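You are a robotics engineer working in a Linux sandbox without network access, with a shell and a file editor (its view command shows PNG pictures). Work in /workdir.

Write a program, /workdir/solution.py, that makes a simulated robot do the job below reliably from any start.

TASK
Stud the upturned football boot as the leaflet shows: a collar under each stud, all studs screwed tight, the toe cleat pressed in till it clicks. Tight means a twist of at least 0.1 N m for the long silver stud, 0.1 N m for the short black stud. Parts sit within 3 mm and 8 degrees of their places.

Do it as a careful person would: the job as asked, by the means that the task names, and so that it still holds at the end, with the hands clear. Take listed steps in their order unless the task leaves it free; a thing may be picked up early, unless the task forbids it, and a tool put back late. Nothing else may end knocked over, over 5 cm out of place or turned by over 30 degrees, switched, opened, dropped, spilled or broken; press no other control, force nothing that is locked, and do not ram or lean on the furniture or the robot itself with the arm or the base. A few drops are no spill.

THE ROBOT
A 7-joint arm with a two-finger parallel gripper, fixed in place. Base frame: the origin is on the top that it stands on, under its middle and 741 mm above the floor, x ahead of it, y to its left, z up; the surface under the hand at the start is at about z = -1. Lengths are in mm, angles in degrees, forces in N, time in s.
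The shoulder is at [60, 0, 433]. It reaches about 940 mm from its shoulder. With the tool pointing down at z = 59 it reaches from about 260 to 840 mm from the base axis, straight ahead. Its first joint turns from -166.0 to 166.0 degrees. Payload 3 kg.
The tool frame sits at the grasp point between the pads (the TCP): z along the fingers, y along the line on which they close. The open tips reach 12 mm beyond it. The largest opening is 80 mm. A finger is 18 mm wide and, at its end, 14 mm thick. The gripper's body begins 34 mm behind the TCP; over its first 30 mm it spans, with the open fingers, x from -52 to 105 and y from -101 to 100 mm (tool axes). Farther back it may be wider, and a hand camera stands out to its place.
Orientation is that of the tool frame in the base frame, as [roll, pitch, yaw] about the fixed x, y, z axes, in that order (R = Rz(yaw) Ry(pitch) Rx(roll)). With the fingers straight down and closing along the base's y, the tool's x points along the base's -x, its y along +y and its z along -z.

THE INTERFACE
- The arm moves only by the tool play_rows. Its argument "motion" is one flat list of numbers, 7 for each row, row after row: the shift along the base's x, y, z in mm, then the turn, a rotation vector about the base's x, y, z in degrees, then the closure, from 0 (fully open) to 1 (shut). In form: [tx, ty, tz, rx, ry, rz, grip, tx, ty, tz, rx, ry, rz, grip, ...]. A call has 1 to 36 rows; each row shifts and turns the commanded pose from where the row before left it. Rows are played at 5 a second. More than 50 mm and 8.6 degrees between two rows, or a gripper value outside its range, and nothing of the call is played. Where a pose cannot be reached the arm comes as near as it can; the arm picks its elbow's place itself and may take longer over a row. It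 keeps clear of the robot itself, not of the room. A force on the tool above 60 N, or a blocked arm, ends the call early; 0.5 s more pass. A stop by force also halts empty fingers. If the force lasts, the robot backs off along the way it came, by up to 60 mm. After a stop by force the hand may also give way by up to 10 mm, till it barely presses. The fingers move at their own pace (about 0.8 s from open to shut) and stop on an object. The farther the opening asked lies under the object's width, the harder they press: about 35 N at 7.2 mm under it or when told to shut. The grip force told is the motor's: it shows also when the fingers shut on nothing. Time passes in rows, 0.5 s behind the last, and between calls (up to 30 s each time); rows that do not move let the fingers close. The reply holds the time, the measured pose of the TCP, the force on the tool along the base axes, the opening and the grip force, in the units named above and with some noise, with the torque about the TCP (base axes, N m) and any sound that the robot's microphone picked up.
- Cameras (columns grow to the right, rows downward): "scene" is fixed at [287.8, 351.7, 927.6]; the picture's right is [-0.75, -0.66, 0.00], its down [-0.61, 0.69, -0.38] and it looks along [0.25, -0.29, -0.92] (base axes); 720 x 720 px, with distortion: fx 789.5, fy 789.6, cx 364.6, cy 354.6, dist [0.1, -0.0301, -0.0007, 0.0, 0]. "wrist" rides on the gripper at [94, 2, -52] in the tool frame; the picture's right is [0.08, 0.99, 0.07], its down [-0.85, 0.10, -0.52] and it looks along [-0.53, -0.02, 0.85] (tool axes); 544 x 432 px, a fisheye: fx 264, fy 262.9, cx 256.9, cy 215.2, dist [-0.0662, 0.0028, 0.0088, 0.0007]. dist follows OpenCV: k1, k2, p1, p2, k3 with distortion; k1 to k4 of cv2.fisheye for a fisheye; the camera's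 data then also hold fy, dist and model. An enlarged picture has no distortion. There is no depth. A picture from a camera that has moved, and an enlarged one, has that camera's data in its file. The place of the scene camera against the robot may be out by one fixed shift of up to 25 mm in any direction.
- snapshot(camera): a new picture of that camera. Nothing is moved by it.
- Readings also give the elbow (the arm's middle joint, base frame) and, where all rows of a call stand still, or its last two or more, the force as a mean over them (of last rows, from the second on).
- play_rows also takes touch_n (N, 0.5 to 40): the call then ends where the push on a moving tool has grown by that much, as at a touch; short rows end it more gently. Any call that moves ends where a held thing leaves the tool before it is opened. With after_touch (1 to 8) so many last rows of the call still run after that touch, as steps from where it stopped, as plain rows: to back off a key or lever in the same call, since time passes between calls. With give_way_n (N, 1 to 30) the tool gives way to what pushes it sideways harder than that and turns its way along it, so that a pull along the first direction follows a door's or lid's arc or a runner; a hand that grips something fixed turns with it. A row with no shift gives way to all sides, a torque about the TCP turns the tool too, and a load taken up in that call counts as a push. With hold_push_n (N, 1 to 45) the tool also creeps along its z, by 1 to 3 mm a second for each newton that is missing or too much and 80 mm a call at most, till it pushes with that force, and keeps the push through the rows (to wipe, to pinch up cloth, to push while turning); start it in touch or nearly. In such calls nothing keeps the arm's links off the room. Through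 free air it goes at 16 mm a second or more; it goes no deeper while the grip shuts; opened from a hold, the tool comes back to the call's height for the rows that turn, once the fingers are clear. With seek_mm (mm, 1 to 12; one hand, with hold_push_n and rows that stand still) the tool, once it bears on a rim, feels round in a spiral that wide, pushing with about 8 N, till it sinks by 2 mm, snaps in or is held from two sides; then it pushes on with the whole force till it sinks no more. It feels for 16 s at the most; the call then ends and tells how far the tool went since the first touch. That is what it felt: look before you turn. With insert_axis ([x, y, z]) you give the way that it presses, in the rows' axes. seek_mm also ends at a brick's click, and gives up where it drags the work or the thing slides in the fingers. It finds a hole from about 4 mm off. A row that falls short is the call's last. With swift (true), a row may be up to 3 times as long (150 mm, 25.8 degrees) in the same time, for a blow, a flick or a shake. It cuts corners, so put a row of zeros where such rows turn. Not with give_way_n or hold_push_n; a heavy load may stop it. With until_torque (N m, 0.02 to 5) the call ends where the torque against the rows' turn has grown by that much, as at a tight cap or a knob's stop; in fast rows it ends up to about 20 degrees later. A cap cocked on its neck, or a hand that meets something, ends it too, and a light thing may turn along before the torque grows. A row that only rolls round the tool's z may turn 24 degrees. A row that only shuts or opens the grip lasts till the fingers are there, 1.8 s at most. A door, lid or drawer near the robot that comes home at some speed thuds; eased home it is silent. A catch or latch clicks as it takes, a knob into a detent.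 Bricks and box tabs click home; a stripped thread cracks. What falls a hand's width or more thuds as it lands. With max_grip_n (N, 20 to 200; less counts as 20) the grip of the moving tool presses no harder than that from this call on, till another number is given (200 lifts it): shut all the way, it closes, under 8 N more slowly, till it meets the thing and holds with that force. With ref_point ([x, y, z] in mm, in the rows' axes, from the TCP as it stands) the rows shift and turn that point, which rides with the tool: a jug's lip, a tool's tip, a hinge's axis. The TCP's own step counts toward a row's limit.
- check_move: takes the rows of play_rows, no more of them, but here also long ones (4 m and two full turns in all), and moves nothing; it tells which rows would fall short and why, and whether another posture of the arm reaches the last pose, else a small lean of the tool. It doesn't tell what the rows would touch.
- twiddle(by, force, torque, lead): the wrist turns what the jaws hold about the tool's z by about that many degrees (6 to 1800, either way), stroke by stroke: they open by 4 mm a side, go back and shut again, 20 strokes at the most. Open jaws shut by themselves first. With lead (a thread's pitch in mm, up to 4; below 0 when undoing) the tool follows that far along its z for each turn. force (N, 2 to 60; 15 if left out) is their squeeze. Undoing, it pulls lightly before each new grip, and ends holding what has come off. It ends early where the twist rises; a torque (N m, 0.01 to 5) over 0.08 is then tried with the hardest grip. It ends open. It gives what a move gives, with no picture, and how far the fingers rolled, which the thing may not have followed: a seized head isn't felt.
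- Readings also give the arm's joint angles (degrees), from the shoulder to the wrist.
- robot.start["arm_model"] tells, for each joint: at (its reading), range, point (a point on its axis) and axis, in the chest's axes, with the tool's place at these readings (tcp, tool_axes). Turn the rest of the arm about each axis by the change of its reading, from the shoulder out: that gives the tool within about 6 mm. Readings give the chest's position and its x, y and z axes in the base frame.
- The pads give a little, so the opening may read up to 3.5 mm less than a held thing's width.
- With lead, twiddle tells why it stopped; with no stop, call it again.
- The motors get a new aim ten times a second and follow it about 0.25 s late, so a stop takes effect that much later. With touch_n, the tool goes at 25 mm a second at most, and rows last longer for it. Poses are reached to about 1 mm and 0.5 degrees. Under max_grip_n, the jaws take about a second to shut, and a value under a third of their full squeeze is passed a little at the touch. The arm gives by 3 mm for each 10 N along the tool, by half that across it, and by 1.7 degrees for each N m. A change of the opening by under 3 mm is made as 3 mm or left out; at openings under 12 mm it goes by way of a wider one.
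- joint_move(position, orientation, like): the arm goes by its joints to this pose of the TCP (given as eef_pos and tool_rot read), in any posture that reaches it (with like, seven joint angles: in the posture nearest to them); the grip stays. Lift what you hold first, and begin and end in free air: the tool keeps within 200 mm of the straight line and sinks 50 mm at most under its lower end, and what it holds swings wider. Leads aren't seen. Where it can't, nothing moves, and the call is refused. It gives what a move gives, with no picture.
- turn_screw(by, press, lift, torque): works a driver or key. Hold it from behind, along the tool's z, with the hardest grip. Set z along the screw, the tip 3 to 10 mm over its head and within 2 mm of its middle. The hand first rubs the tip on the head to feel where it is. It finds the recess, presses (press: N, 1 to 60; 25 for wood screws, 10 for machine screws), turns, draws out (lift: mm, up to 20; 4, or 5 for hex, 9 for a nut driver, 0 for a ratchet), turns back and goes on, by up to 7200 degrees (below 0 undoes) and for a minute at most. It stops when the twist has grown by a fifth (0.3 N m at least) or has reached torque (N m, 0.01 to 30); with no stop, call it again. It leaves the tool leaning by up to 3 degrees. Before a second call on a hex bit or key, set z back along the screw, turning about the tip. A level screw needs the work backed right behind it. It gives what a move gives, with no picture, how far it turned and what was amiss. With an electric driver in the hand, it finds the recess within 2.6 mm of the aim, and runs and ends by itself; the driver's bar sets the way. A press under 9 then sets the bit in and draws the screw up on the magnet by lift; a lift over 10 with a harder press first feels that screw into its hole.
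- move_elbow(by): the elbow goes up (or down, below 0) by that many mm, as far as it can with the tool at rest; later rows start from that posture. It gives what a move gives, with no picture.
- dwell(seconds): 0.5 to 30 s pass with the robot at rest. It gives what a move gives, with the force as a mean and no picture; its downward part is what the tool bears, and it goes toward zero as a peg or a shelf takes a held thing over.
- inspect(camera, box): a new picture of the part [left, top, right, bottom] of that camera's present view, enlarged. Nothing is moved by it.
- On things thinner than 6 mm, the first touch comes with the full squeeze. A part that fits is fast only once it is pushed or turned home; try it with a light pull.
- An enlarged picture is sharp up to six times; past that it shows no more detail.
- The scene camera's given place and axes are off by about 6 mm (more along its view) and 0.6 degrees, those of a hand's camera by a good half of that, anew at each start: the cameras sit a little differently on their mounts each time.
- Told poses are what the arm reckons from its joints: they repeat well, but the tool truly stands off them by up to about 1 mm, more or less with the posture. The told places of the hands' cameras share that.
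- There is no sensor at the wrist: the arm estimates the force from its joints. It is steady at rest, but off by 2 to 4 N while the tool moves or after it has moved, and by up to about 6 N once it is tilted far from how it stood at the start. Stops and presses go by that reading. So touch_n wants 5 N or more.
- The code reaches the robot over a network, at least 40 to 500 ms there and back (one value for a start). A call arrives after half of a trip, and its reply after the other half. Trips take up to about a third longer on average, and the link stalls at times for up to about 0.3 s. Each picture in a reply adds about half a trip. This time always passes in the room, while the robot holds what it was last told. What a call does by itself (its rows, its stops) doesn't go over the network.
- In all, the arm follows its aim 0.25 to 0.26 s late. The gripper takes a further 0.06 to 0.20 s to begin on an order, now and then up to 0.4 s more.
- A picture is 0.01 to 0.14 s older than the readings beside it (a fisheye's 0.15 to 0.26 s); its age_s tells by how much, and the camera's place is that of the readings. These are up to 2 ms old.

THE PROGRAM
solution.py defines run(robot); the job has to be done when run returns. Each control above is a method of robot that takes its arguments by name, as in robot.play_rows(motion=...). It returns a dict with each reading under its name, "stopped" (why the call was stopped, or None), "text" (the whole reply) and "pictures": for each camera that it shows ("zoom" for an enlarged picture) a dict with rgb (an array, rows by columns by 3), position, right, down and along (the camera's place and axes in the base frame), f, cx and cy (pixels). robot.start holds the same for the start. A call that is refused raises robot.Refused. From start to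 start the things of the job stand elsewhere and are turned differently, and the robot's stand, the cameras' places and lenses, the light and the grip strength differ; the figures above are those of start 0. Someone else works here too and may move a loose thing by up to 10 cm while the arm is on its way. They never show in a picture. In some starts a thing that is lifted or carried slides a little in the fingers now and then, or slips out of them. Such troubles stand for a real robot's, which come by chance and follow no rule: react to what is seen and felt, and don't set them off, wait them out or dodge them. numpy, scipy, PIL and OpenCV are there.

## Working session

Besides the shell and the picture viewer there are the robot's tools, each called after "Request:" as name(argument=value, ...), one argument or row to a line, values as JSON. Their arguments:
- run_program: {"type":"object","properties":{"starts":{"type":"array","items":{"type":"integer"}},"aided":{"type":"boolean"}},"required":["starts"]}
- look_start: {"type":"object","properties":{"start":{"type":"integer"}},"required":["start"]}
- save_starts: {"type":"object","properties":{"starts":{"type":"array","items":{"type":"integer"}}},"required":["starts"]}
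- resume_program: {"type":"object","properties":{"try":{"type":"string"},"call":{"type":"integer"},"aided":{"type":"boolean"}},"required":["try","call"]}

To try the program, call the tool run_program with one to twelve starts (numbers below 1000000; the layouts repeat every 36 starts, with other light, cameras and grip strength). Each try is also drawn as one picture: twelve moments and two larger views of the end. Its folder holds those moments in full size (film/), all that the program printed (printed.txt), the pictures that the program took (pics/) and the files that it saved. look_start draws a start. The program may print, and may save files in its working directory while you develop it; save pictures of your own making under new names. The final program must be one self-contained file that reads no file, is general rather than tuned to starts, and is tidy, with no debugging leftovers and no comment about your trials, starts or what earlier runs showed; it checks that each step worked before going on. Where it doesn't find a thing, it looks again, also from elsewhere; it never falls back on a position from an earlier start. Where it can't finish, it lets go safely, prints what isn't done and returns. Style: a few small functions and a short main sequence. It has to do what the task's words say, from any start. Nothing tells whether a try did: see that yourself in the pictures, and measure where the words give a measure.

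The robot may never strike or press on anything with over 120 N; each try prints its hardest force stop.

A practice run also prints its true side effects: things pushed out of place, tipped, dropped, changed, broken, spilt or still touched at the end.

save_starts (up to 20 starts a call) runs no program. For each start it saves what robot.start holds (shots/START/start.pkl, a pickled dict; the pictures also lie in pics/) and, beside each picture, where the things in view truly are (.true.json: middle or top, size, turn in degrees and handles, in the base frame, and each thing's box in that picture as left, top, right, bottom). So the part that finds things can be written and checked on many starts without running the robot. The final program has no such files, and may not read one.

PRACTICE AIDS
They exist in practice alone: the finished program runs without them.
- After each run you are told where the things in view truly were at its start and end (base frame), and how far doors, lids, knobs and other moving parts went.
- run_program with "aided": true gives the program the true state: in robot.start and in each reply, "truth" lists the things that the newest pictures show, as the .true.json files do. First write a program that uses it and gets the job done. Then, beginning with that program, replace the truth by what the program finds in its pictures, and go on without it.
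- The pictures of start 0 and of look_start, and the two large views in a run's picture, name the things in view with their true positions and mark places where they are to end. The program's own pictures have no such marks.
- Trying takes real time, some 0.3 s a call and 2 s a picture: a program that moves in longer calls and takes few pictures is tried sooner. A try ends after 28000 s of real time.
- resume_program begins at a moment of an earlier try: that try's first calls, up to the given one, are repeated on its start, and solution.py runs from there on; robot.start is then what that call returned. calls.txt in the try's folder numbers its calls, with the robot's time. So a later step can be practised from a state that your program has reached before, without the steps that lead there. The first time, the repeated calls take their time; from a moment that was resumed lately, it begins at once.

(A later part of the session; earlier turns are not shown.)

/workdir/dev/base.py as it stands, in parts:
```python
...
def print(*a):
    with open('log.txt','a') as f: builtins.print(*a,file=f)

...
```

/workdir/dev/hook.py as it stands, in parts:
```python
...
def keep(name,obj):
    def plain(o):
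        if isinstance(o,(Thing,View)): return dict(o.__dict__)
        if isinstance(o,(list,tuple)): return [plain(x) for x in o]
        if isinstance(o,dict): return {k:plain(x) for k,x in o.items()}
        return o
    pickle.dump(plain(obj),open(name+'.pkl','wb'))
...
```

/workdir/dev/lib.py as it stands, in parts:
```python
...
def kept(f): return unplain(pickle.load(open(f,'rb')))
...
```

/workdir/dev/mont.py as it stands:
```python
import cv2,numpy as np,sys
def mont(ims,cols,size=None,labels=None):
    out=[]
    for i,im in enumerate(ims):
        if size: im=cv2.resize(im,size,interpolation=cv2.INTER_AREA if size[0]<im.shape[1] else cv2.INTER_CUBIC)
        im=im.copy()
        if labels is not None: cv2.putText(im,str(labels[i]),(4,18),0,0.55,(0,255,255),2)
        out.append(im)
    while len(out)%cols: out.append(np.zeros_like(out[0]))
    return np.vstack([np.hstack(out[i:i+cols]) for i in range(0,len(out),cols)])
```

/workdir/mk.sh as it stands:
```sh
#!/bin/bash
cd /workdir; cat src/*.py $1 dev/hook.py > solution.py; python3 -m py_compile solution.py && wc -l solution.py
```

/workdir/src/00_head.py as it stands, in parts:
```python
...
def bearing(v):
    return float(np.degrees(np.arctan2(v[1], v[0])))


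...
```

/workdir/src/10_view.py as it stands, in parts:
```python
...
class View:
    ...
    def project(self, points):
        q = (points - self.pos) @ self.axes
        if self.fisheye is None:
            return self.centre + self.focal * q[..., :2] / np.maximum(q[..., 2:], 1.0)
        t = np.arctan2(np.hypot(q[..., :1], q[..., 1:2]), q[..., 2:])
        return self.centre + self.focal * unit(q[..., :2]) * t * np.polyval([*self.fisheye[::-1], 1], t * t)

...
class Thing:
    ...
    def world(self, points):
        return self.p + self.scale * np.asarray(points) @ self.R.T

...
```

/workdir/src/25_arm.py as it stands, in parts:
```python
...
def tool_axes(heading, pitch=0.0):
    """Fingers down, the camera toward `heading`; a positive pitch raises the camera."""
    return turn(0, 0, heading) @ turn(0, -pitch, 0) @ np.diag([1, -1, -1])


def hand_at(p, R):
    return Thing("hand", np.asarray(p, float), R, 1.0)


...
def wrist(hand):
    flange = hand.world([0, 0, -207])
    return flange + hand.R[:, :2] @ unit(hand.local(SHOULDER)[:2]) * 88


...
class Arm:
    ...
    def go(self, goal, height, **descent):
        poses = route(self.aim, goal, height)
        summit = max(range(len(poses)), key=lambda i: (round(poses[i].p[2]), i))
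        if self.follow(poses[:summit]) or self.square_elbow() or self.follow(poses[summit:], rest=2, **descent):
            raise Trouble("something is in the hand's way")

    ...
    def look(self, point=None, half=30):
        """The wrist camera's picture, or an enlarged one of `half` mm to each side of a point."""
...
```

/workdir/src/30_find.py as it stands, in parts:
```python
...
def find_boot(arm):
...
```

View /workdir/view/a.png

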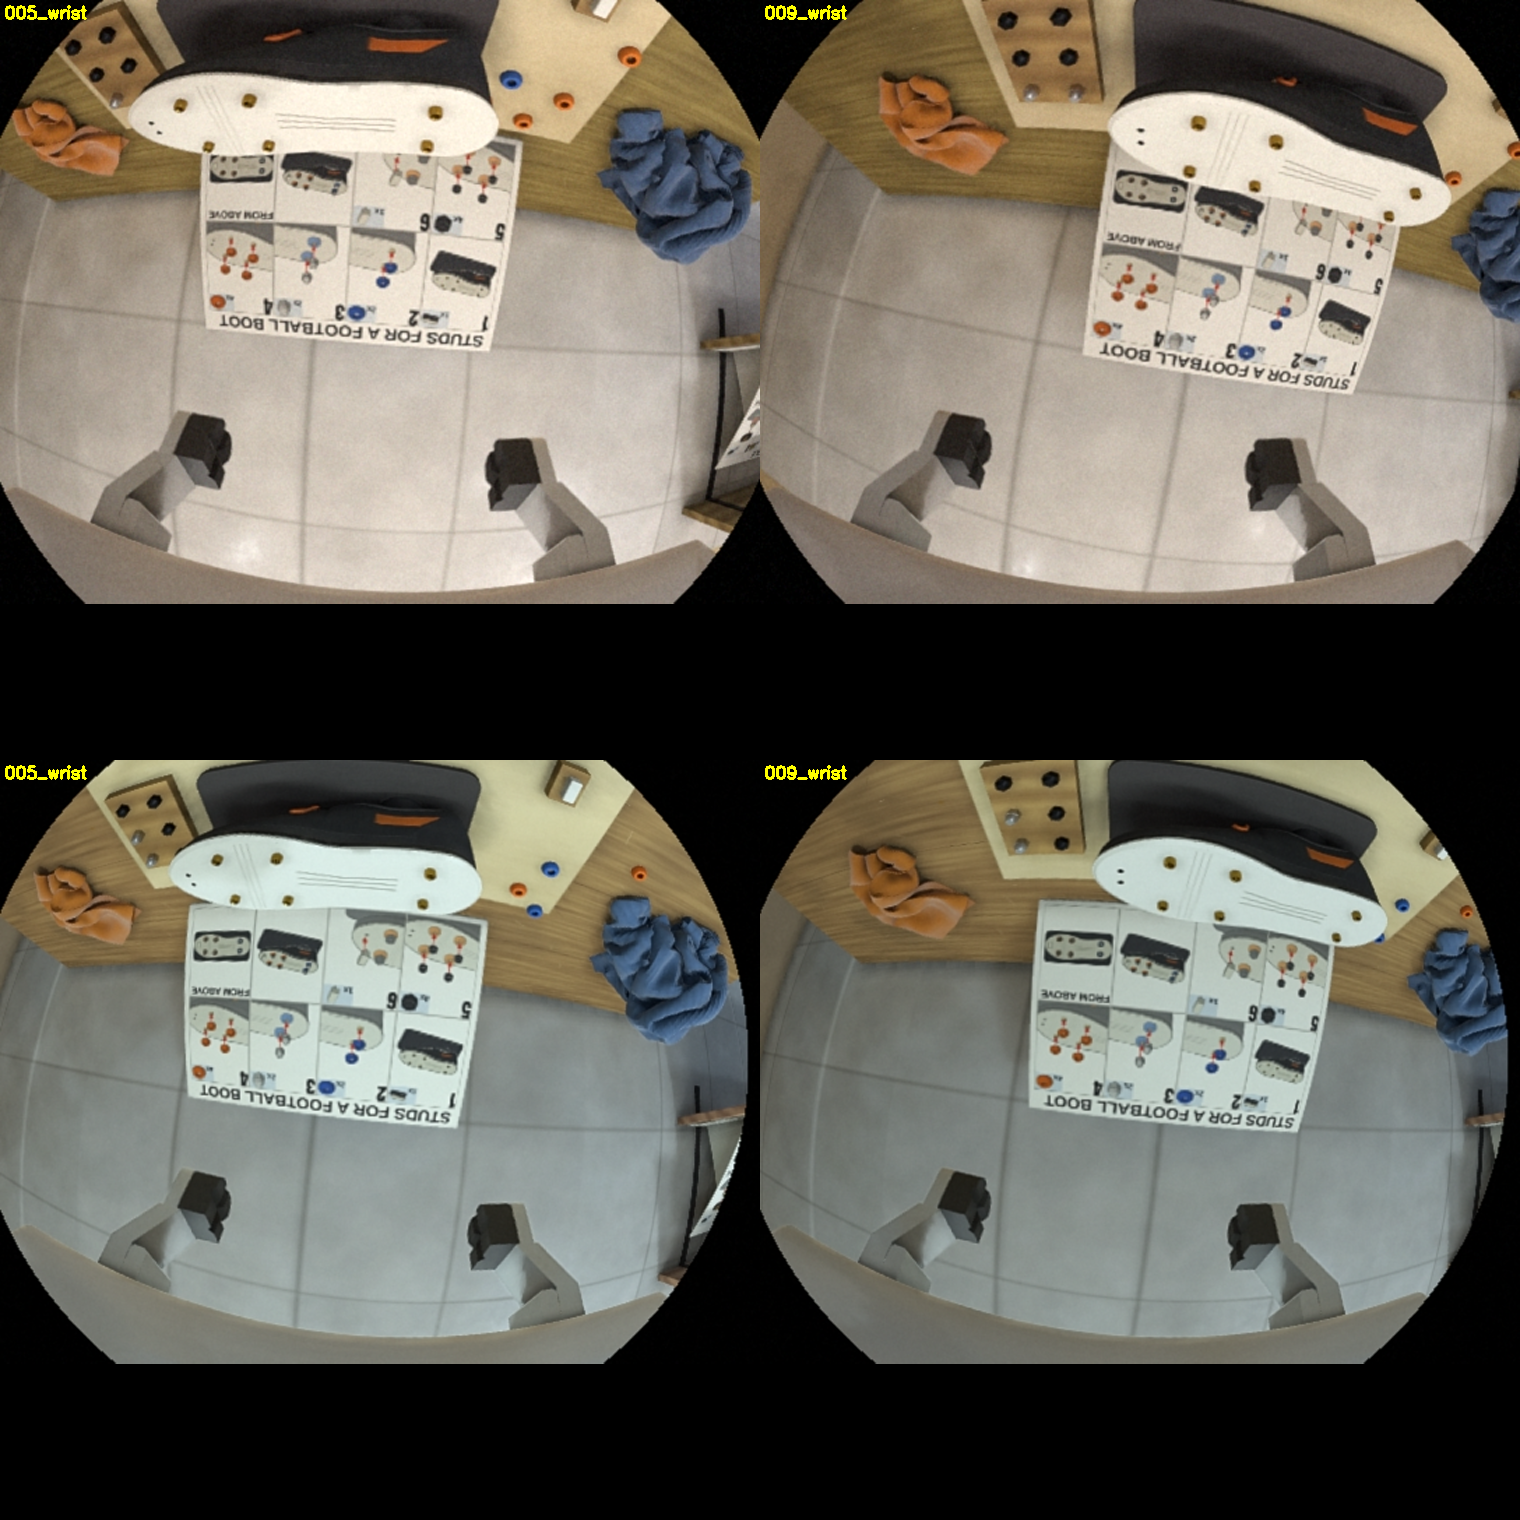

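```bash
cd /workdir/dev && cat > t_wall.py <<'E'
from lib import *
def back(v,uv,z=-1):
    f=lambda x: v.project(np.r_[x,z])-np.array(uv)/1.397
    return np.r_[least_squares(f,(v.pos+300*v.axes[:,2])[:2]).x,z]
for st,pts in((29,[(0,52,197),(0,198,202),(0,520,227),(0,630,245),(1,95,197),(1,330,206),(1,640,266)]),(0,[(0,65,205),(0,186,210),(0,485,232),(0,620,258),(1,98,201),(1,270,203),(1,575,237)])):
    D=kept(f'../runs/017_start{st}/room.pkl'); b=D['boot']
    print(st,[((back(D['views'][i],(u,v))-b.p)@b.R)[:2].round().tolist() for i,u,v in pts], ((np.array([5,-515,330])-b.p)@b.R))
E
python3 t_wall.py
```

```text
29 [[736.0, 370.0], [324.0, 453.0], [-342.0, 466.0], [-625.0, 452.0], [884.0, 412.0], [242.0, 379.0], [-367.0, 363.0]] [341.86 240.9  198.56]
0 [[711.0, 362.0], [336.0, 411.0], [-265.0, 399.0], [-609.0, 396.0], [716.0, 364.0], [278.0, 377.0], [-305.0, 352.0]] [788.23  69.97 215.3 ]
```

```bash
cd /workdir && cat > dev/x5.py <<'E'


def run(robot):
    arm = Arm(robot)
    boot=find_boot(arm); out=[]
    yaw=bearing(boot.R[:,0])
    for x,z in ((-120,330),(20,230)):
        p=boot.world([x,-110,0]); p[2]=z
        arm.go(hand_at(p,tool_axes(yaw-90,-88)),330); out.append(arm.look())
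    keep('room',dict(boot=boot,views=out))
E
./mk.sh dev/x5.py
```

```text
1135 solution.py
```

Request:
run_program(
  starts=[29],
  aided=true,
)

```text
start 29: the program ran to its end; ended at 19 s after 7 calls; force stops 0; side effects: none; picture: runs/018_start29/film.png
truly, at the start (base frame, mm): blue stud collar middle [472.0, -430.0, 16.0], turned -57.0 degrees; blue stud collar middle [546.0, -371.0, 16.0], turned 142.0 degrees; orange stud collar middle [575.0, -438.0, 16.0], turned 118.0 degrees; orange stud collar middle [610.0, -390.0, 16.0], turned 134.0 degrees; orange stud collar middle [651.0, -300.0, 16.0], turned 73.0 degrees; orange stud collar middle [522.0, -413.0, 16.0], turned -43.0 degrees; long silver stud middle [160.0, -341.0, 31.0], turned -84.0 degrees; long silver stud middle [111.0, -337.0, 31.0], turned -114.0 degrees; short black stud middle [116.0, -288.0, 29.0], turned 158.0 degrees; short black stud middle [164.0, -292.0, 29.0], turned 175.0 degrees; short black stud middle [119.0, -239.0, 29.0], turned 94.0 degrees; short black stud middle [169.0, -243.0, 29.0], turned 134.0 degrees; white toe cleat middle [593.0, -237.0, 28.0], turned -5.0 degrees; football boot stand middle [367.0, -308.0, 75.0], turned 175.0 degrees; studding board middle [362.0, -309.0, 13.0], turned 175.0 degrees; studding leaflet middle [372.0, -569.0, 132.0], turned 174.0 degrees
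truly, at the end (base frame, mm): blue stud collar middle [472.0, -430.0, 16.0], turned -57.0 degrees; blue stud collar middle [546.0, -371.0, 16.0], turned 142.0 degrees; orange stud collar middle [575.0, -438.0, 16.0], turned 118.0 degrees; orange stud collar middle [610.0, -390.0, 16.0], turned 134.0 degrees; orange stud collar middle [651.0, -300.0, 16.0], turned 73.0 degrees; orange stud collar middle [522.0, -413.0, 16.0], turned -43.0 degrees; long silver stud middle [160.0, -341.0, 31.0], turned -84.0 degrees; long silver stud middle [111.0, -337.0, 31.0], turned -114.0 degrees; short black stud middle [116.0, -288.0, 29.0], turned 158.0 degrees; short black stud middle [164.0, -292.0, 29.0], turned 175.0 degrees; short black stud middle [119.0, -239.0, 29.0], turned 94.0 degrees; short black stud middle [169.0, -243.0, 29.0], turned 134.0 degrees; white toe cleat middle [593.0, -237.0, 28.0], turned -5.0 degrees; football boot stand middle [367.0, -308.0, 75.0], turned 175.0 degrees; studding board middle [362.0, -309.0, 13.0], turned 175.0 degrees; studding leaflet middle [372.0, -569.0, 132.0], turned 174.0 degrees
```

```bash
cd /workdir && python3 -c "
import cv2,glob,numpy as np
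cv2.imwrite('view/a.png',np.hstack([cv2.imread(f) for f in sorted(glob.glob('runs/018_start29/pics/*wrist.png'))[-2:]]))"; tail -4 runs/018_start29/log.txt | cut -c1-200
```

```text
  #5 play8  t 16.60 [357.3,-188.3,329.6] [-146.6,85.6,116.1] F [-1.1,0.6,0.8] Tz 0.15 o 79.90 q [-77,-79,103,167,-4,34,107]
  #6 play7  t 18.70 [358.0,-188.6,230.2] [178.7,87.9,83.3] F [-2.1,-0.8,0.0] Tz 0.36 o 79.90 q [-82,-86,124,161,11,32,114]
  #7 snapshot
real 16.63 cpu 5.74
```

View /workdir/view/a.png

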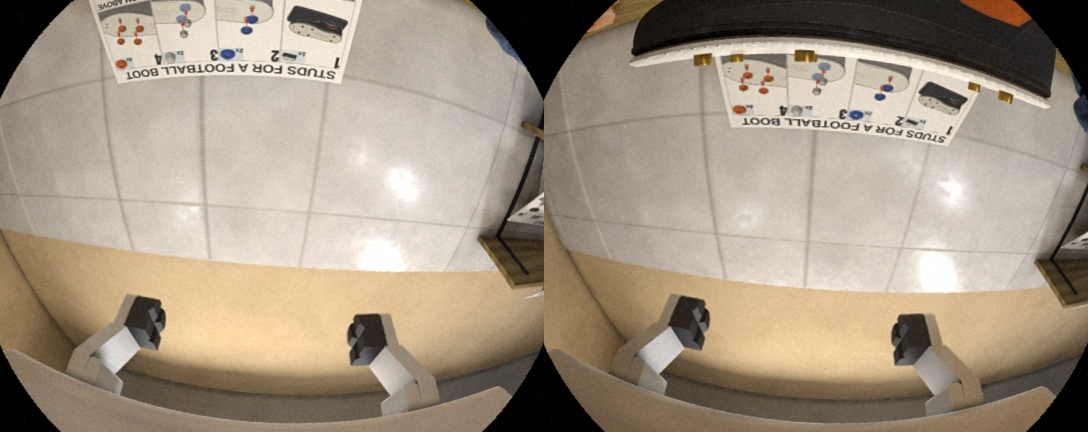

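```bash
cd /workdir && ls && wc -l src/* && cat mk.sh && cat src/00_head.py src/10_view.py src/20_shapes.py
```

```text
__pycache__
dev
mk.sh
pics
runs
shots
solution.py
src
start0
view
   44 src/00_head.py
  216 src/10_view.py
   54 src/20_shapes.py
  154 src/25_arm.py
   76 src/30_find.py
  164 src/40_bench.py
  114 src/50_room.py
  118 src/60_fetch.py
  143 src/70_fit.py
 1083 total
#!/bin/bash
cd /workdir; cat src/*.py $1 dev/hook.py > solution.py; python3 -m py_compile solution.py && wc -l solution.py
"""Stud an upturned football boot: collars, screwed studs and a pressed-in toe cleat.

Lengths are in mm, angles in degrees.  All things are found by matching edge models to the
pictures.  The models are drawn at scale 1; the scale of the set is measured on the boot.
"""
import collections
import contextlib
import itertools
from dataclasses import dataclass, replace

import cv2
import numpy as np
from scipy import ndimage
from scipy.optimize import least_squares
from scipy.spatial import ConvexHull
from scipy.spatial.transform import Rotation

UP = np.array([0.0, 0.0, 1.0])


class Trouble(Exception):
    """A step did not work."""


def turn(*rotvec):
    return Rotation.from_rotvec(rotvec, degrees=True).as_matrix()


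def unit(v):
    return v / (np.linalg.norm(v, axis=-1, keepdims=True) + 1e-12)


def bearing(v):
    return float(np.degrees(np.arctan2(v[1], v[0])))


def wrap(angle, period=360):
    return (angle + period / 2) % period - period / 2


def grid(*axes):
    return np.array(list(itertools.product(*axes)), float)


# ---------------------------------------------------------------- pictures

@dataclass
class View:
    """A picture with its camera.  The columns of `axes` are right, down and along."""
    rgb: np.ndarray
    pos: np.ndarray
    axes: np.ndarray
    focal: np.ndarray
    centre: np.ndarray
    fisheye: np.ndarray = None

    @classmethod
    def of(cls, pic):
        axes = Rotation.from_matrix(np.c_[pic["right"], pic["down"], pic["along"]]).as_matrix()
        return cls(pic["rgb"], np.array(pic["position"], float), axes,
                   np.array([pic["f"], pic.get("fy", pic["f"])]), np.array([pic["cx"], pic["cy"]]), pic.get("dist"))

    def project(self, points):
        q = (points - self.pos) @ self.axes
        if self.fisheye is None:
            return self.centre + self.focal * q[..., :2] / np.maximum(q[..., 2:], 1.0)
        t = np.arctan2(np.hypot(q[..., :1], q[..., 1:2]), q[..., 2:])
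        return self.centre + self.focal * unit(q[..., :2]) * t * np.polyval([*self.fisheye[::-1], 1], t * t)

    def at_height(self, point, z):
        """The point at height z on the line of sight through `point`."""
        return self.pos + (point - self.pos) * (z - self.pos[2]) / (point[2] - self.pos[2])

    def patch(self, middle, half, mm, from_above=False):
        """The view round a point, free of distortion, at `mm` a pixel; NaN where nothing is seen."""
        along = -UP if from_above else unit(middle - self.pos)
        right = np.array([1.0, 0, 0]) if from_above else unit(np.cross(self.axes[:, 1], along))
        axes = np.c_[right, np.cross(along, right), along]
        n = int(half / mm)
        steps = np.arange(-n, n + 1) * mm
        uv = self.project(middle + steps[None, :, None] * axes[:, 0] + steps[:, None, None] * axes[:, 1])
        shrink = np.linalg.norm(uv[n, n + 1] - uv[n, n])
        source = cv2.GaussianBlur(self.rgb.astype(np.float32), (0, 0), float(np.clip(0.35 * shrink, 0.3, 4)))
        rgb = cv2.remap(source, uv.astype(np.float32), None, cv2.INTER_LINEAR, borderValue=[np.nan] * 3)
        q = (middle - self.pos) @ axes
        return View(rgb, self.pos, axes, np.full(2, q[2] / mm), n - q[:2] / mm)

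    def gradients(self, blur):
        shade = cv2.GaussianBlur(np.log(self.rgb + 12), (0, 0), blur)
        return [np.nan_to_num(g) for g in np.gradient(shade, axis=(1, 0))]

    def edge_field(self, blur, faint=0.03):
        """Edge directions as vectors of doubled angle, of length 1 on any clear edge."""
        gx, gy = self.gradients(blur)
        return doubled(gx, gy).sum(2) / ((gx * gx + gy * gy).sum(2, keepdims=True) + np.float32(faint ** 2))


def doubled(x, y):
    return np.stack([x * x - y * y, 2 * x * y], -1)


def sample(image, uv):
    return cv2.remap(image, uv.astype(np.float32), None, cv2.INTER_LINEAR)


# ---------------------------------------------------------------- edge models

def ring(radius, z, sides=32, x=0.0, y=0.0):
    a = np.arange(sides) * 2 * np.pi / sides
    return np.c_[x + radius * np.cos(a), y + radius * np.sin(a), np.full(sides, z)]


def lathe(*profile, **where):
    return np.vstack([ring(radius, z, **where) for radius, z in profile])


def planes_of(corners):
    return np.unique(ConvexHull(corners).equations.round(5), axis=0)


def outside(planes, points):
    """How far points lie outside a convex solid."""
    return (points @ planes[:, :3].T + planes[:, 3]).max(-1)


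def hidden_by(planes, points, eye):
    """Which points a convex solid, given by its planes, hides from the eye."""
    rate = (eye - points) @ planes[:, :3].T + 1e-9
    t = -(points @ planes[:, :3].T + planes[:, 3] + 0.15) / rate
    return np.where(rate < 0, t, 0).max(-1) < np.where(rate > 0, t, 1).min(-1)


class Shape:
    """Edges of convex solids, and flat loops (points, +1 or -1 for the side that they show to)."""

    def __init__(self, solids, loops=(), step=1.0, inner=0.7):
        self.inner = inner
        self.corners = np.vstack([*solids, *(loop for loop, _ in loops)])
        self.radius = np.linalg.norm(self.corners, axis=1).max()
        self.solids, lines = [], []
        for solid in solids:
            hull = ConvexHull(solid)
            self.solids.append(planes_of(solid))
            normals = hull.equations[:, :3]
            for i, k in np.argwhere(hull.neighbors > np.arange(len(normals))[:, None]):
                n, m = normals[i], normals[hull.neighbors[i, k]]
                if n @ m < 0.9999:
                    lines.append((*solid[np.delete(hull.simplices[i], k)], n, m, n @ m < 0.7))
        for loop, side in loops:
            lines += [(a, b, UP * side, UP * side, True) for a, b in zip(loop, np.roll(loop, 1, 0))]
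        rows = []
        for a, b, n, m, sharp in lines:
            count = max(1, round(np.linalg.norm(b - a) / step))
            rows += [(a + (b - a) * (i + 0.5) / count, (b - a) / count, n, m, sharp) for i in range(count)]
        self.points, self.runs, self.left, self.right, self.sharp = map(np.array, zip(*rows))


@dataclass
class Thing:
    kind: str
    p: np.ndarray
    R: np.ndarray
    scale: float
    score: float = 0.0

    def world(self, points):
        return self.p + self.scale * np.asarray(points) @ self.R.T

    def local(self, points):
        return (points - self.p) @ self.R / self.scale

    @property
    def middle(self):
        return self.world([0, 0, 4])

    @property
    def tilt(self):
        return float(np.degrees(np.arccos(np.clip(self.R[2, 2], -1, 1))))

    def edges(self, view, screens=()):
        """Visible edge samples: places, pixels, normals in the picture and weights."""
        shape, eye = SHAPES[self.kind], self.local(view.pos)
        a, b = [((eye - shape.points) * n).sum(1) > 0 for n in (shape.left, shape.right)]
        seen = np.flatnonzero((a ^ b) | (a & shape.sharp))
        for planes in shape.solids:
            seen = seen[~hidden_by(planes, shape.points[seen], eye)]
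        for planes in screens:
            seen = seen[~hidden_by(planes, self.world(shape.points[seen]), view.pos)]
        points = self.world(shape.points[seen])
        uv = view.project(points)
        run = view.project(self.world(shape.points[seen] + shape.runs[seen])) - uv
        sight = unit(shape.points[seen] - eye)
        aside = shape.points[seen] + 40 * sight + [[[0.6]], [[-0.6]]] * unit(np.cross(shape.runs[seen], sight))
        inner = np.all(sum(hidden_by(planes, aside, eye) for planes in shape.solids), axis=0)
        return points, uv, unit(run[:, ::-1] * [1, -1]), np.hypot(*run.T) * np.where(inner, shape.inner, 1.0)


def best(things):
    return max(things, key=lambda thing: thing.score)


def slide(patch, field, thing, screens=()):
    """Shift a thing across a patch to where its edges match the edge field best."""
    _, uv, normal, weight = thing.edges(patch, screens)
    if len(uv) < 6 or np.ptp(uv, axis=0).max() > len(field) - 3:
        return replace(thing, score=0.0)
    corner = np.floor(uv.min(0))
    u, v = (uv - corner).round().astype(int).T
    template = np.zeros((v.max() + 1, u.max() + 1, 2), np.float32)
    np.add.at(template, (v, u), doubled(*normal.T) * weight[:, None] / weight.sum())
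    _, score, _, place = cv2.minMaxLoc(cv2.matchTemplate(field, template, cv2.TM_CCORR))
    mm = (thing.p - patch.pos) @ patch.axes[:, 2] / patch.focal[0]
    return replace(thing, p=thing.p + patch.axes[:, :2] @ (place - corner) * mm, score=score)


def match(view, guesses, reach, mm, screens=()):
    """Look for a thing within `reach` of some guesses; gives them shifted, the best first."""
    half = SHAPES[guesses[0].kind].radius * guesses[0].scale + reach
    patch = view.patch(guesses[0].p, half, mm)
    field = patch.edge_field(1.1)
    found = [(slide(patch, field, guess, screens), guess.p[2]) for guess in guesses]
    return sorted((replace(t, p=view.at_height(t.p, z)) for t, z in found), key=lambda t: -t.score)


def refine(view, thing, freedom, mm, screens=()):
    """Fit a thing's edges to the picture.  Each row of `freedom` is a shift and a turn that it may make."""
    patch = view.patch(thing.p, SHAPES[thing.kind].radius * thing.scale * 1.2 + 16 * mm, mm)
    gx, gy = patch.gradients(0.9)
    offsets = np.arange(-8, 8.1, 0.25)
    start, x = thing, np.zeros(len(freedom))
    for width in (5, 4, 3, 2.5, 2, 2, 2):
        points, uv, normal, weight = thing.edges(patch, screens)
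        if len(uv) < 6:
            return replace(thing, score=0.0)
        line = uv[:, None] + offsets[:, None] * normal[:, None]
        across = sample(gx, line) * normal[:, :1, None] + sample(gy, line) * normal[:, 1:, None]
        strength = np.linalg.norm(across, axis=2)
        peaks = (strength == ndimage.maximum_filter1d(strength, 7)) * strength ** 2 / (strength ** 2 + 0.03 ** 2)
        peaks *= np.exp(-0.5 * (offsets / width) ** 2)
        miss = offsets[peaks.argmax(1)]
        trust = weight * mm * peaks.max(1) / (1 + (2.5 * miss / width) ** 2)
        moves = freedom[:, None, :3] + np.cross(np.radians(freedom[:, None, 3:]), points - thing.p)
        slope = ((patch.project(points + 0.01 * moves) - uv) * normal).sum(2) * 100
        x += np.linalg.solve(slope * trust @ slope.T + np.eye(len(x)), slope @ (trust * miss) - x)
        thing = replace(start, p=start.p + x @ freedom[:, :3], R=turn(*x @ freedom[:, 3:]) @ start.R)
    return replace(thing, score=agreement(patch.edge_field(0.9, 0.02), uv, normal, weight))


def agreement(field, uv, normal, weight):
    """The share of a model's edges that the picture bears out, in the direction where that is least."""
    met = (sample(field, uv[None])[0] * doubled(*normal.T)).sum(1)
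    spread = normal.T * weight
    return float(np.linalg.eigvals(np.linalg.solve(spread @ normal + np.eye(2), spread * met @ normal)).real.min())


def freedom(shift, turns, axes=np.eye(3)):
    """How far a fit may shift along and turn about each of three axes."""
    return np.diag([*shift, *turns]) @ np.kron(np.eye(2), axes.T)




# ---------------------------------------------------------------- the things of the job

def stud_shape(*crown, inner):
    return Shape([lathe((8.55, 0), (8.55, 8.4), sides=6), lathe((7.2, 8.4), *crown),
                  lathe((2.4, -SHANK), (2.4, 0), sides=16)], [(ring(*crown[-1]), 1)], inner=inner)


def cleat_shape():
    corner = [(0.6, 0), (1.7, 0.8), (2, 2), (2, 10), (1.7, 11.2), (0.6, 12)]
    body = np.vstack([lathe(*corner, sides=12, x=x, y=y) for x, y in grid((-10.6, 10.6), (-4.1, 4.1))])
    return Shape([body, *(lathe((1.2, -PIN), (2.1, 2 - PIN), (2.1, 0), sides=16, x=x) for x in (-7, 7))])


# The boot's frame lies in the sole, x toward the toe.  A part's frame lies in the face that it sits on.
SHANK, PIN, INSERT, COLLAR = 7.0, 8.0, 5.8, 8.1
TABLE, BOARD, PLATE, RACK = -124, -112, -104, -98.5
HEEL = [(-90, 20, 0), (-90, -20, 0)]
FOREFOOT = [(26, 29.3, 0), (76, 26.7, 0), (26, -26.7, 0), (76, -29.3, 0)]
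TOE, WAIST = (112.2, -4, 0), (-30, -8, 0)
SOLE = np.array([(x, y, 0) for x, y in [
    (-133, 0), (-130, 14), (-122, 27), (-111, 35), (-100, 37.5), (-15, 41), (25, 47.3), (50, 49), (75, 47),
    (100, 37.4), (120, 21.7), (130, 8), (133.5, -7), (130, -22), (120, -33), (100, -45), (80, -50.5), (62, -51.6),
    (40, -49.8), (20, -44.7), (-6, -37), (-20, -34.7), (-75, -39), (-100, -39.3), (-112, -36), (-122, -28),
    (-130, -16)]])
TRAYS = [grid((-280, 280), (-130, 130), (TABLE, BOARD)), grid((163, 253), (-68, 68), (BOARD, RACK)),
         grid((-225, -195), (-107, -63), (BOARD, RACK))]
SLOTS = np.r_[grid((185, 231), (-46, 0, 46), [RACK]), [(-210, -85, RACK)]]
SHAPES = {
    "board": Shape(TRAYS, step=4),
    "leaflet": Shape([], [(np.array([(-210, 0, 2), (210, 0, 2), (210, 72, 126), (-210, 72, 126)]), 1)], step=4),
    "boot": Shape([lathe((4.5, 0), (4.5, INSERT), sides=10, x=x, y=y) for x, y, _ in HEEL + FOREFOOT],
                  [(SOLE, 1)] + [(ring(2.5, 0, 8, TOE[0], TOE[1] + y), 1) for y in (-7, 7)], step=2.5),
    "insert": Shape([lathe((4.5, 0), (4.5, INSERT))], [(ring(2.6, INSERT - 0.5), 1)]),
    "holes": Shape([], [(ring(2.5, 0, x=x), 1) for x in (-7, 7)]),
    "blue collar": Shape([lathe((11.3, 0), (11.3, 3.8), (8.9, COLLAR))], [(ring(5.1, COLLAR), 1), (ring(5.1, 0), -1)]),
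    "silver stud": stud_shape((6.2, 13), (4.1, 16.1), inner=0.8),
    "black stud": stud_shape((5.7, 10.5), (4, 11.9), inner=0.25),
    "cleat": cleat_shape(),
}
SHAPES["orange collar"] = SHAPES["blue collar"]
SHAPES["mouth"] = Shape([], [(ring(2.6, INSERT - 0.5), 1)])
STEPS = [(kind, site) for kind, sites in [("blue collar", HEEL), ("silver stud", HEEL), ("orange collar", FOREFOOT),
                                          ("black stud", FOREFOOT), ("cleat", [TOE])] for site in sites]


def seat(boot, kind, site):
    """A thing in its place on the boot."""
    return Thing(kind, boot.world(site + COLLAR * ("stud" in kind) * UP), turn(0, 0, 90) @ boot.R, boot.scale)


def landmarks(boot):
    return [seat(boot, "insert", site) for site in HEEL + FOREFOOT] + [seat(boot, "holes", TOE)]
```

```bash
cd /workdir && cat src/25_arm.py src/30_find.py
```

```text
# ---------------------------------------------------------------- the arm

SHOULDER = np.array([60.0, 0.0, 433.0])
TIP, HOVER, START_TURN = 12.0, 30.0, 90


def tool_axes(heading, pitch=0.0):
    """Fingers down, the camera toward `heading`; a positive pitch raises the camera."""
    return turn(0, 0, heading) @ turn(0, -pitch, 0) @ np.diag([1, -1, -1])


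def hand_at(p, R):
    return Thing("hand", np.asarray(p, float), R, 1.0)


def raised(thing, height):
    return replace(thing, p=thing.p + height * UP)


def to_polar(hand):
    """Azimuth, radius, height, two angles of lean, and the last joint's spin from the middle of its range."""
    azimuth = bearing(hand.p - SHOULDER)
    R = turn(0, 0, -azimuth) @ hand.R
    lean = unit(np.cross(R[:, 2], UP)) * (180 - hand.tilt)
    spin = wrap(225 - bearing(turn(*-lean) @ R[:, 0]))
    return np.array([azimuth, np.hypot(*(hand.p - SHOULDER)[:2]), hand.p[2], *lean[:2], spin])


def from_polar(azimuth, radius, z, lean_x, lean_y, spin):
    about = turn(0, 0, azimuth)
    return hand_at(SHOULDER * [1, 1, 0] + about @ [radius, 0, z], about @ turn(lean_x, lean_y, 0) @ tool_axes(225 - spin))


def wrist(hand):
    flange = hand.world([0, 0, -207])
    return flange + hand.R[:, :2] @ unit(hand.local(SHOULDER)[:2]) * 88


def stretch(hand):
    return np.linalg.norm(wrist(hand) - SHOULDER)


def route(start, goal, height):
    """Poses up to a height, round the base and down again; near the base the hand leans out to spare the elbow."""
    corners = np.array([to_polar(hand) for hand in (start, start, goal, goal)])
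    corners[1:3, 2] = max(height, start.p[2], goal.p[2])
    poses = []
    for a, b in zip(corners, corners[1:]):
        for q in np.linspace(a, b, int(np.linalg.norm((b - a) / [3, 35, 35, 5, 5, 7]) + 1.9)):
            while stretch(from_polar(*q)) < 250 and q[4] < 40:
                q[4] += 2
            poses.append(from_polar(*q))
    return poses + [goal]


class Arm:
    def __init__(self, robot):
        self.robot, self.reply = robot, robot.start
        self.aim, self.gap = self.hand, self.opening
        view = View.of(robot.start["pictures"]["wrist"])
        self.lens = replace(view, pos=self.hand.local(view.pos), axes=self.hand.R.T @ view.axes)
        self.mount, self.skin = np.zeros(6), body_skin(self.lens)
        self.load, self.failed = None, []

    @property
    def hand(self):
        return hand_at(self.reply["eef_pos"], Rotation.from_euler("xyz", self.reply["tool_rot"], True).as_matrix())

    @property
    def opening(self):
        return self.reply["opening"]

    @property
    def held(self):
        return replace(self.load, p=self.hand.world(self.load.p), R=self.hand.R @ self.load.R)

    def holds(self, part):
        self.load = replace(part, p=self.hand.local(part.p), R=self.hand.R.T @ part.R)

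    def bringing(self, point, R):
        """The hand, with axes R, that brings the held part to a point."""
        return hand_at(point - R @ self.load.p, R)

    @contextlib.contextmanager
    def attempt(self, hand):
        """Remember a pose as one to avoid if what is done there fails."""
        try:
            yield
        except Trouble:
            self.failed.append(hand)
            raise

    def play(self, steps, **options):
        """Play shifts and turns; tells whether they were stopped."""
        for i in range(0, len(steps), 36):
            motion = [float(x) for step in steps[i:i + 36] for x in (*step, max(0, 1 - self.gap / 80))]
            self.reply = self.robot.play_rows(motion=motion, **options)
            if self.reply["stopped"]:
                self.aim = self.hand
                return True
        return False

    def follow(self, poses, step=45, rest=0, **options):
        steps = []
        for pose in poses:
            move = np.r_[pose.p - self.aim.p, Rotation.from_matrix(pose.R @ self.aim.R.T).as_rotvec(True)]
            count = int(max(np.linalg.norm(move[:3]) / step, np.linalg.norm(move[3:]) / 8.4)) + 1
            steps += [move / count] * count
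            self.aim = pose
        return self.play(steps + [np.zeros(6)] * rest, **options)

    def go(self, goal, height, **descent):
        poses = route(self.aim, goal, height)
        summit = max(range(len(poses)), key=lambda i: (round(poses[i].p[2]), i))
        if self.follow(poses[:summit]) or self.square_elbow() or self.follow(poses[summit:], rest=2, **descent):
            raise Trouble("something is in the hand's way")

    def square_elbow(self):
        """Undo the slow twist that the shoulder joints take on against each other."""
        joints = list(self.reply["joint angles"])
        if abs(joints[2]) > 35 and self.aim.tilt > 140:
            self.follow([raised(self.aim, max(0, 250 - self.aim.p[2]))])
            joints[0:5:2] = to_polar(self.aim)[0], 0, 0
            with contextlib.suppress(self.robot.Refused):
                self.reply = self.robot.joint_move(
                    position=self.aim.p.tolist(), like=[float(q) for q in joints],
                    orientation=Rotation.from_matrix(self.aim.R).as_euler("xyz", True).tolist())

    def touch_down(self, hand, step=2):
        return self.follow([hand], step=step, touch_n=6)

    def lift(self, height):
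        self.follow([raised(self.aim, height)], step=12, rest=2)

    def jaws(self, gap, force=20):
        self.gap = gap
        self.play([np.zeros(6)] * 2, max_grip_n=force)

    def look(self, point=None, half=30):
        """The wrist camera's picture, or an enlarged one of `half` mm to each side of a point."""
        if point is None:
            return remount(View.of(self.robot.snapshot(camera="wrist")["pictures"]["wrist"]), self.mount)
        size = np.array(self.lens.rgb.shape[1::-1])
        spot = self.hand.local(point)
        reach = np.clip(self.lens.focal[0] * np.arctan(half / np.linalg.norm(spot - self.lens.pos)), 40, 170)
        middle = np.clip(self.lens.project(spot), reach, size - reach)
        reply = self.robot.inspect(camera="wrist", box=[int(x) for x in (*(middle - reach), *(middle + reach))])
        return remount(View.of(reply["pictures"]["zoom"]), self.mount)


def remount(view, change):
    return replace(view, pos=view.pos + view.axes @ change[:3], axes=view.axes @ turn(*change[3:]))


# ---------------------------------------------------------------- finding the boot

def spot_boot(view):
    """Search a whole picture for the sole."""
    middle = np.array([400.0, 0, -TABLE])
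    patch = view.patch(middle, 560, 3, from_above=True)
    field = patch.edge_field(1.2, 0.1)
    boot = best(slide(patch, field, Thing("boot", middle, turn(0, 0, yaw), scale))
                for yaw, scale in grid(range(0, 360, 4), (0.91, 0.96, 1.01, 1.06, 1.11)))
    return best(refine(view, replace(boot, p=view.at_height(boot.p, -TABLE * scale), scale=scale),
                       freedom([5, 5, 0], [0, 0, 3]), 1.2) for scale in np.arange(0.88, 1.13, 0.015))


def find_boot(arm):
    for azimuth in (None, 10, 55, -35, 90, -80):
        if azimuth is not None:
            arm.go(from_polar(azimuth, 470, 420, 0, 0, 45), 420)
        boot = spot_boot(arm.look())
        if boot.score > 0.52:
            return boot
    raise Trouble("the boot is nowhere to be seen")


def track_boot(view, boot, reach, turns=(0,)):
    boot = match(view, [replace(boot, R=turn(0, 0, yaw) @ boot.R) for yaw in turns], reach, 2)[0]
    return refine(view, boot, freedom([3, 3, 0], [0, 0, 2]), 0.8)


def adjust(boot, sightings, height_doubt):
    """Solve for the camera's mount and the boot's pose and scale from sightings of the landmarks."""
    def changed(x):
        return replace(boot, p=boot.p + x[6:9], R=turn(0, 0, x[9]) @ boot.R, scale=boot.scale + x[10] / 100)

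    def misses(x):
        marks = landmarks(changed(x))
        miss = np.ravel([(remount(view, x[:6]).project(marks[i].p) - uv) / view.focal
                         * np.linalg.norm(marks[i].p - view.pos) / 0.2 for view, i, uv in sightings])
        return np.r_[miss / (1 + miss ** 2) ** 0.25, x / [4, 4, 5, 0.5, 0.5, 0.5, 30, 30, height_doubt, 10, 3]]

    x = least_squares(misses, np.zeros(11)).x
    return x[:6], changed(x)


def above(point, lean=0, spin=45):
    return from_polar(bearing(point - SHOULDER), np.hypot(*(point - SHOULDER)[:2]), point[2], 0, lean, spin)


def feel_sole(arm, boot):
    arm.gap = 16
    arm.go(above(boot.world(WAIST) + 25 * UP), boot.p[2] + 50)
    if not arm.touch_down(raised(arm.aim, -25)):
        raise Trouble("the sole is not where it seemed to be")
    return arm.hand.p[2] - TIP


def calibrate(arm, guess):
    """View the sole from many sides and touch it, to learn how the camera sits and just where the boot stands."""
    boot, sightings = guess, []
    for x, height, lean, spin in [(0, 190, 0, 45), (0, 130, 0, -45), (60, 50, 0, -135), (60, 50, 0, -45),
                                  (-70, 50, 0, -45), (0, 90, 25, 45), (0, 100, -15, 45), (-70, 50, 0, 135),
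                                  (60, 50, 0, 135), (60, 50, 0, 45)]:
        arm.go(above(boot.world([x, -10, height]), lean, spin), 0 if sightings else 340)
        view = arm.look(boot.world([x, 0, 0]), 75 if x else 160)
        for i, mark in enumerate(landmarks(boot if x else track_boot(view, boot, 30))):
            mark = refine(view, match(view, [mark], 6, 0.35)[0], freedom([1, 1, 0], [0, 0, 0]), 0.2)
            if mark.score > 0.45 and np.abs(view.project(mark.p) / len(view.rgb) - 0.5).max() < 0.45:
                sightings.append((remount(view, -arm.mount), i, view.project(mark.p)))
        arm.mount, boot = adjust(guess, sightings, 10)
    note('calib', len(sightings), arm.mount, boot)
    if len(sightings) < 20:
        raise Trouble("the inserts cannot be made out")
    arm.mount, boot = adjust(raised(boot, feel_sole(arm, boot) - boot.p[2]), sightings, 0.02)
    note('calib', len(sightings), arm.mount, boot)
    return boot
```

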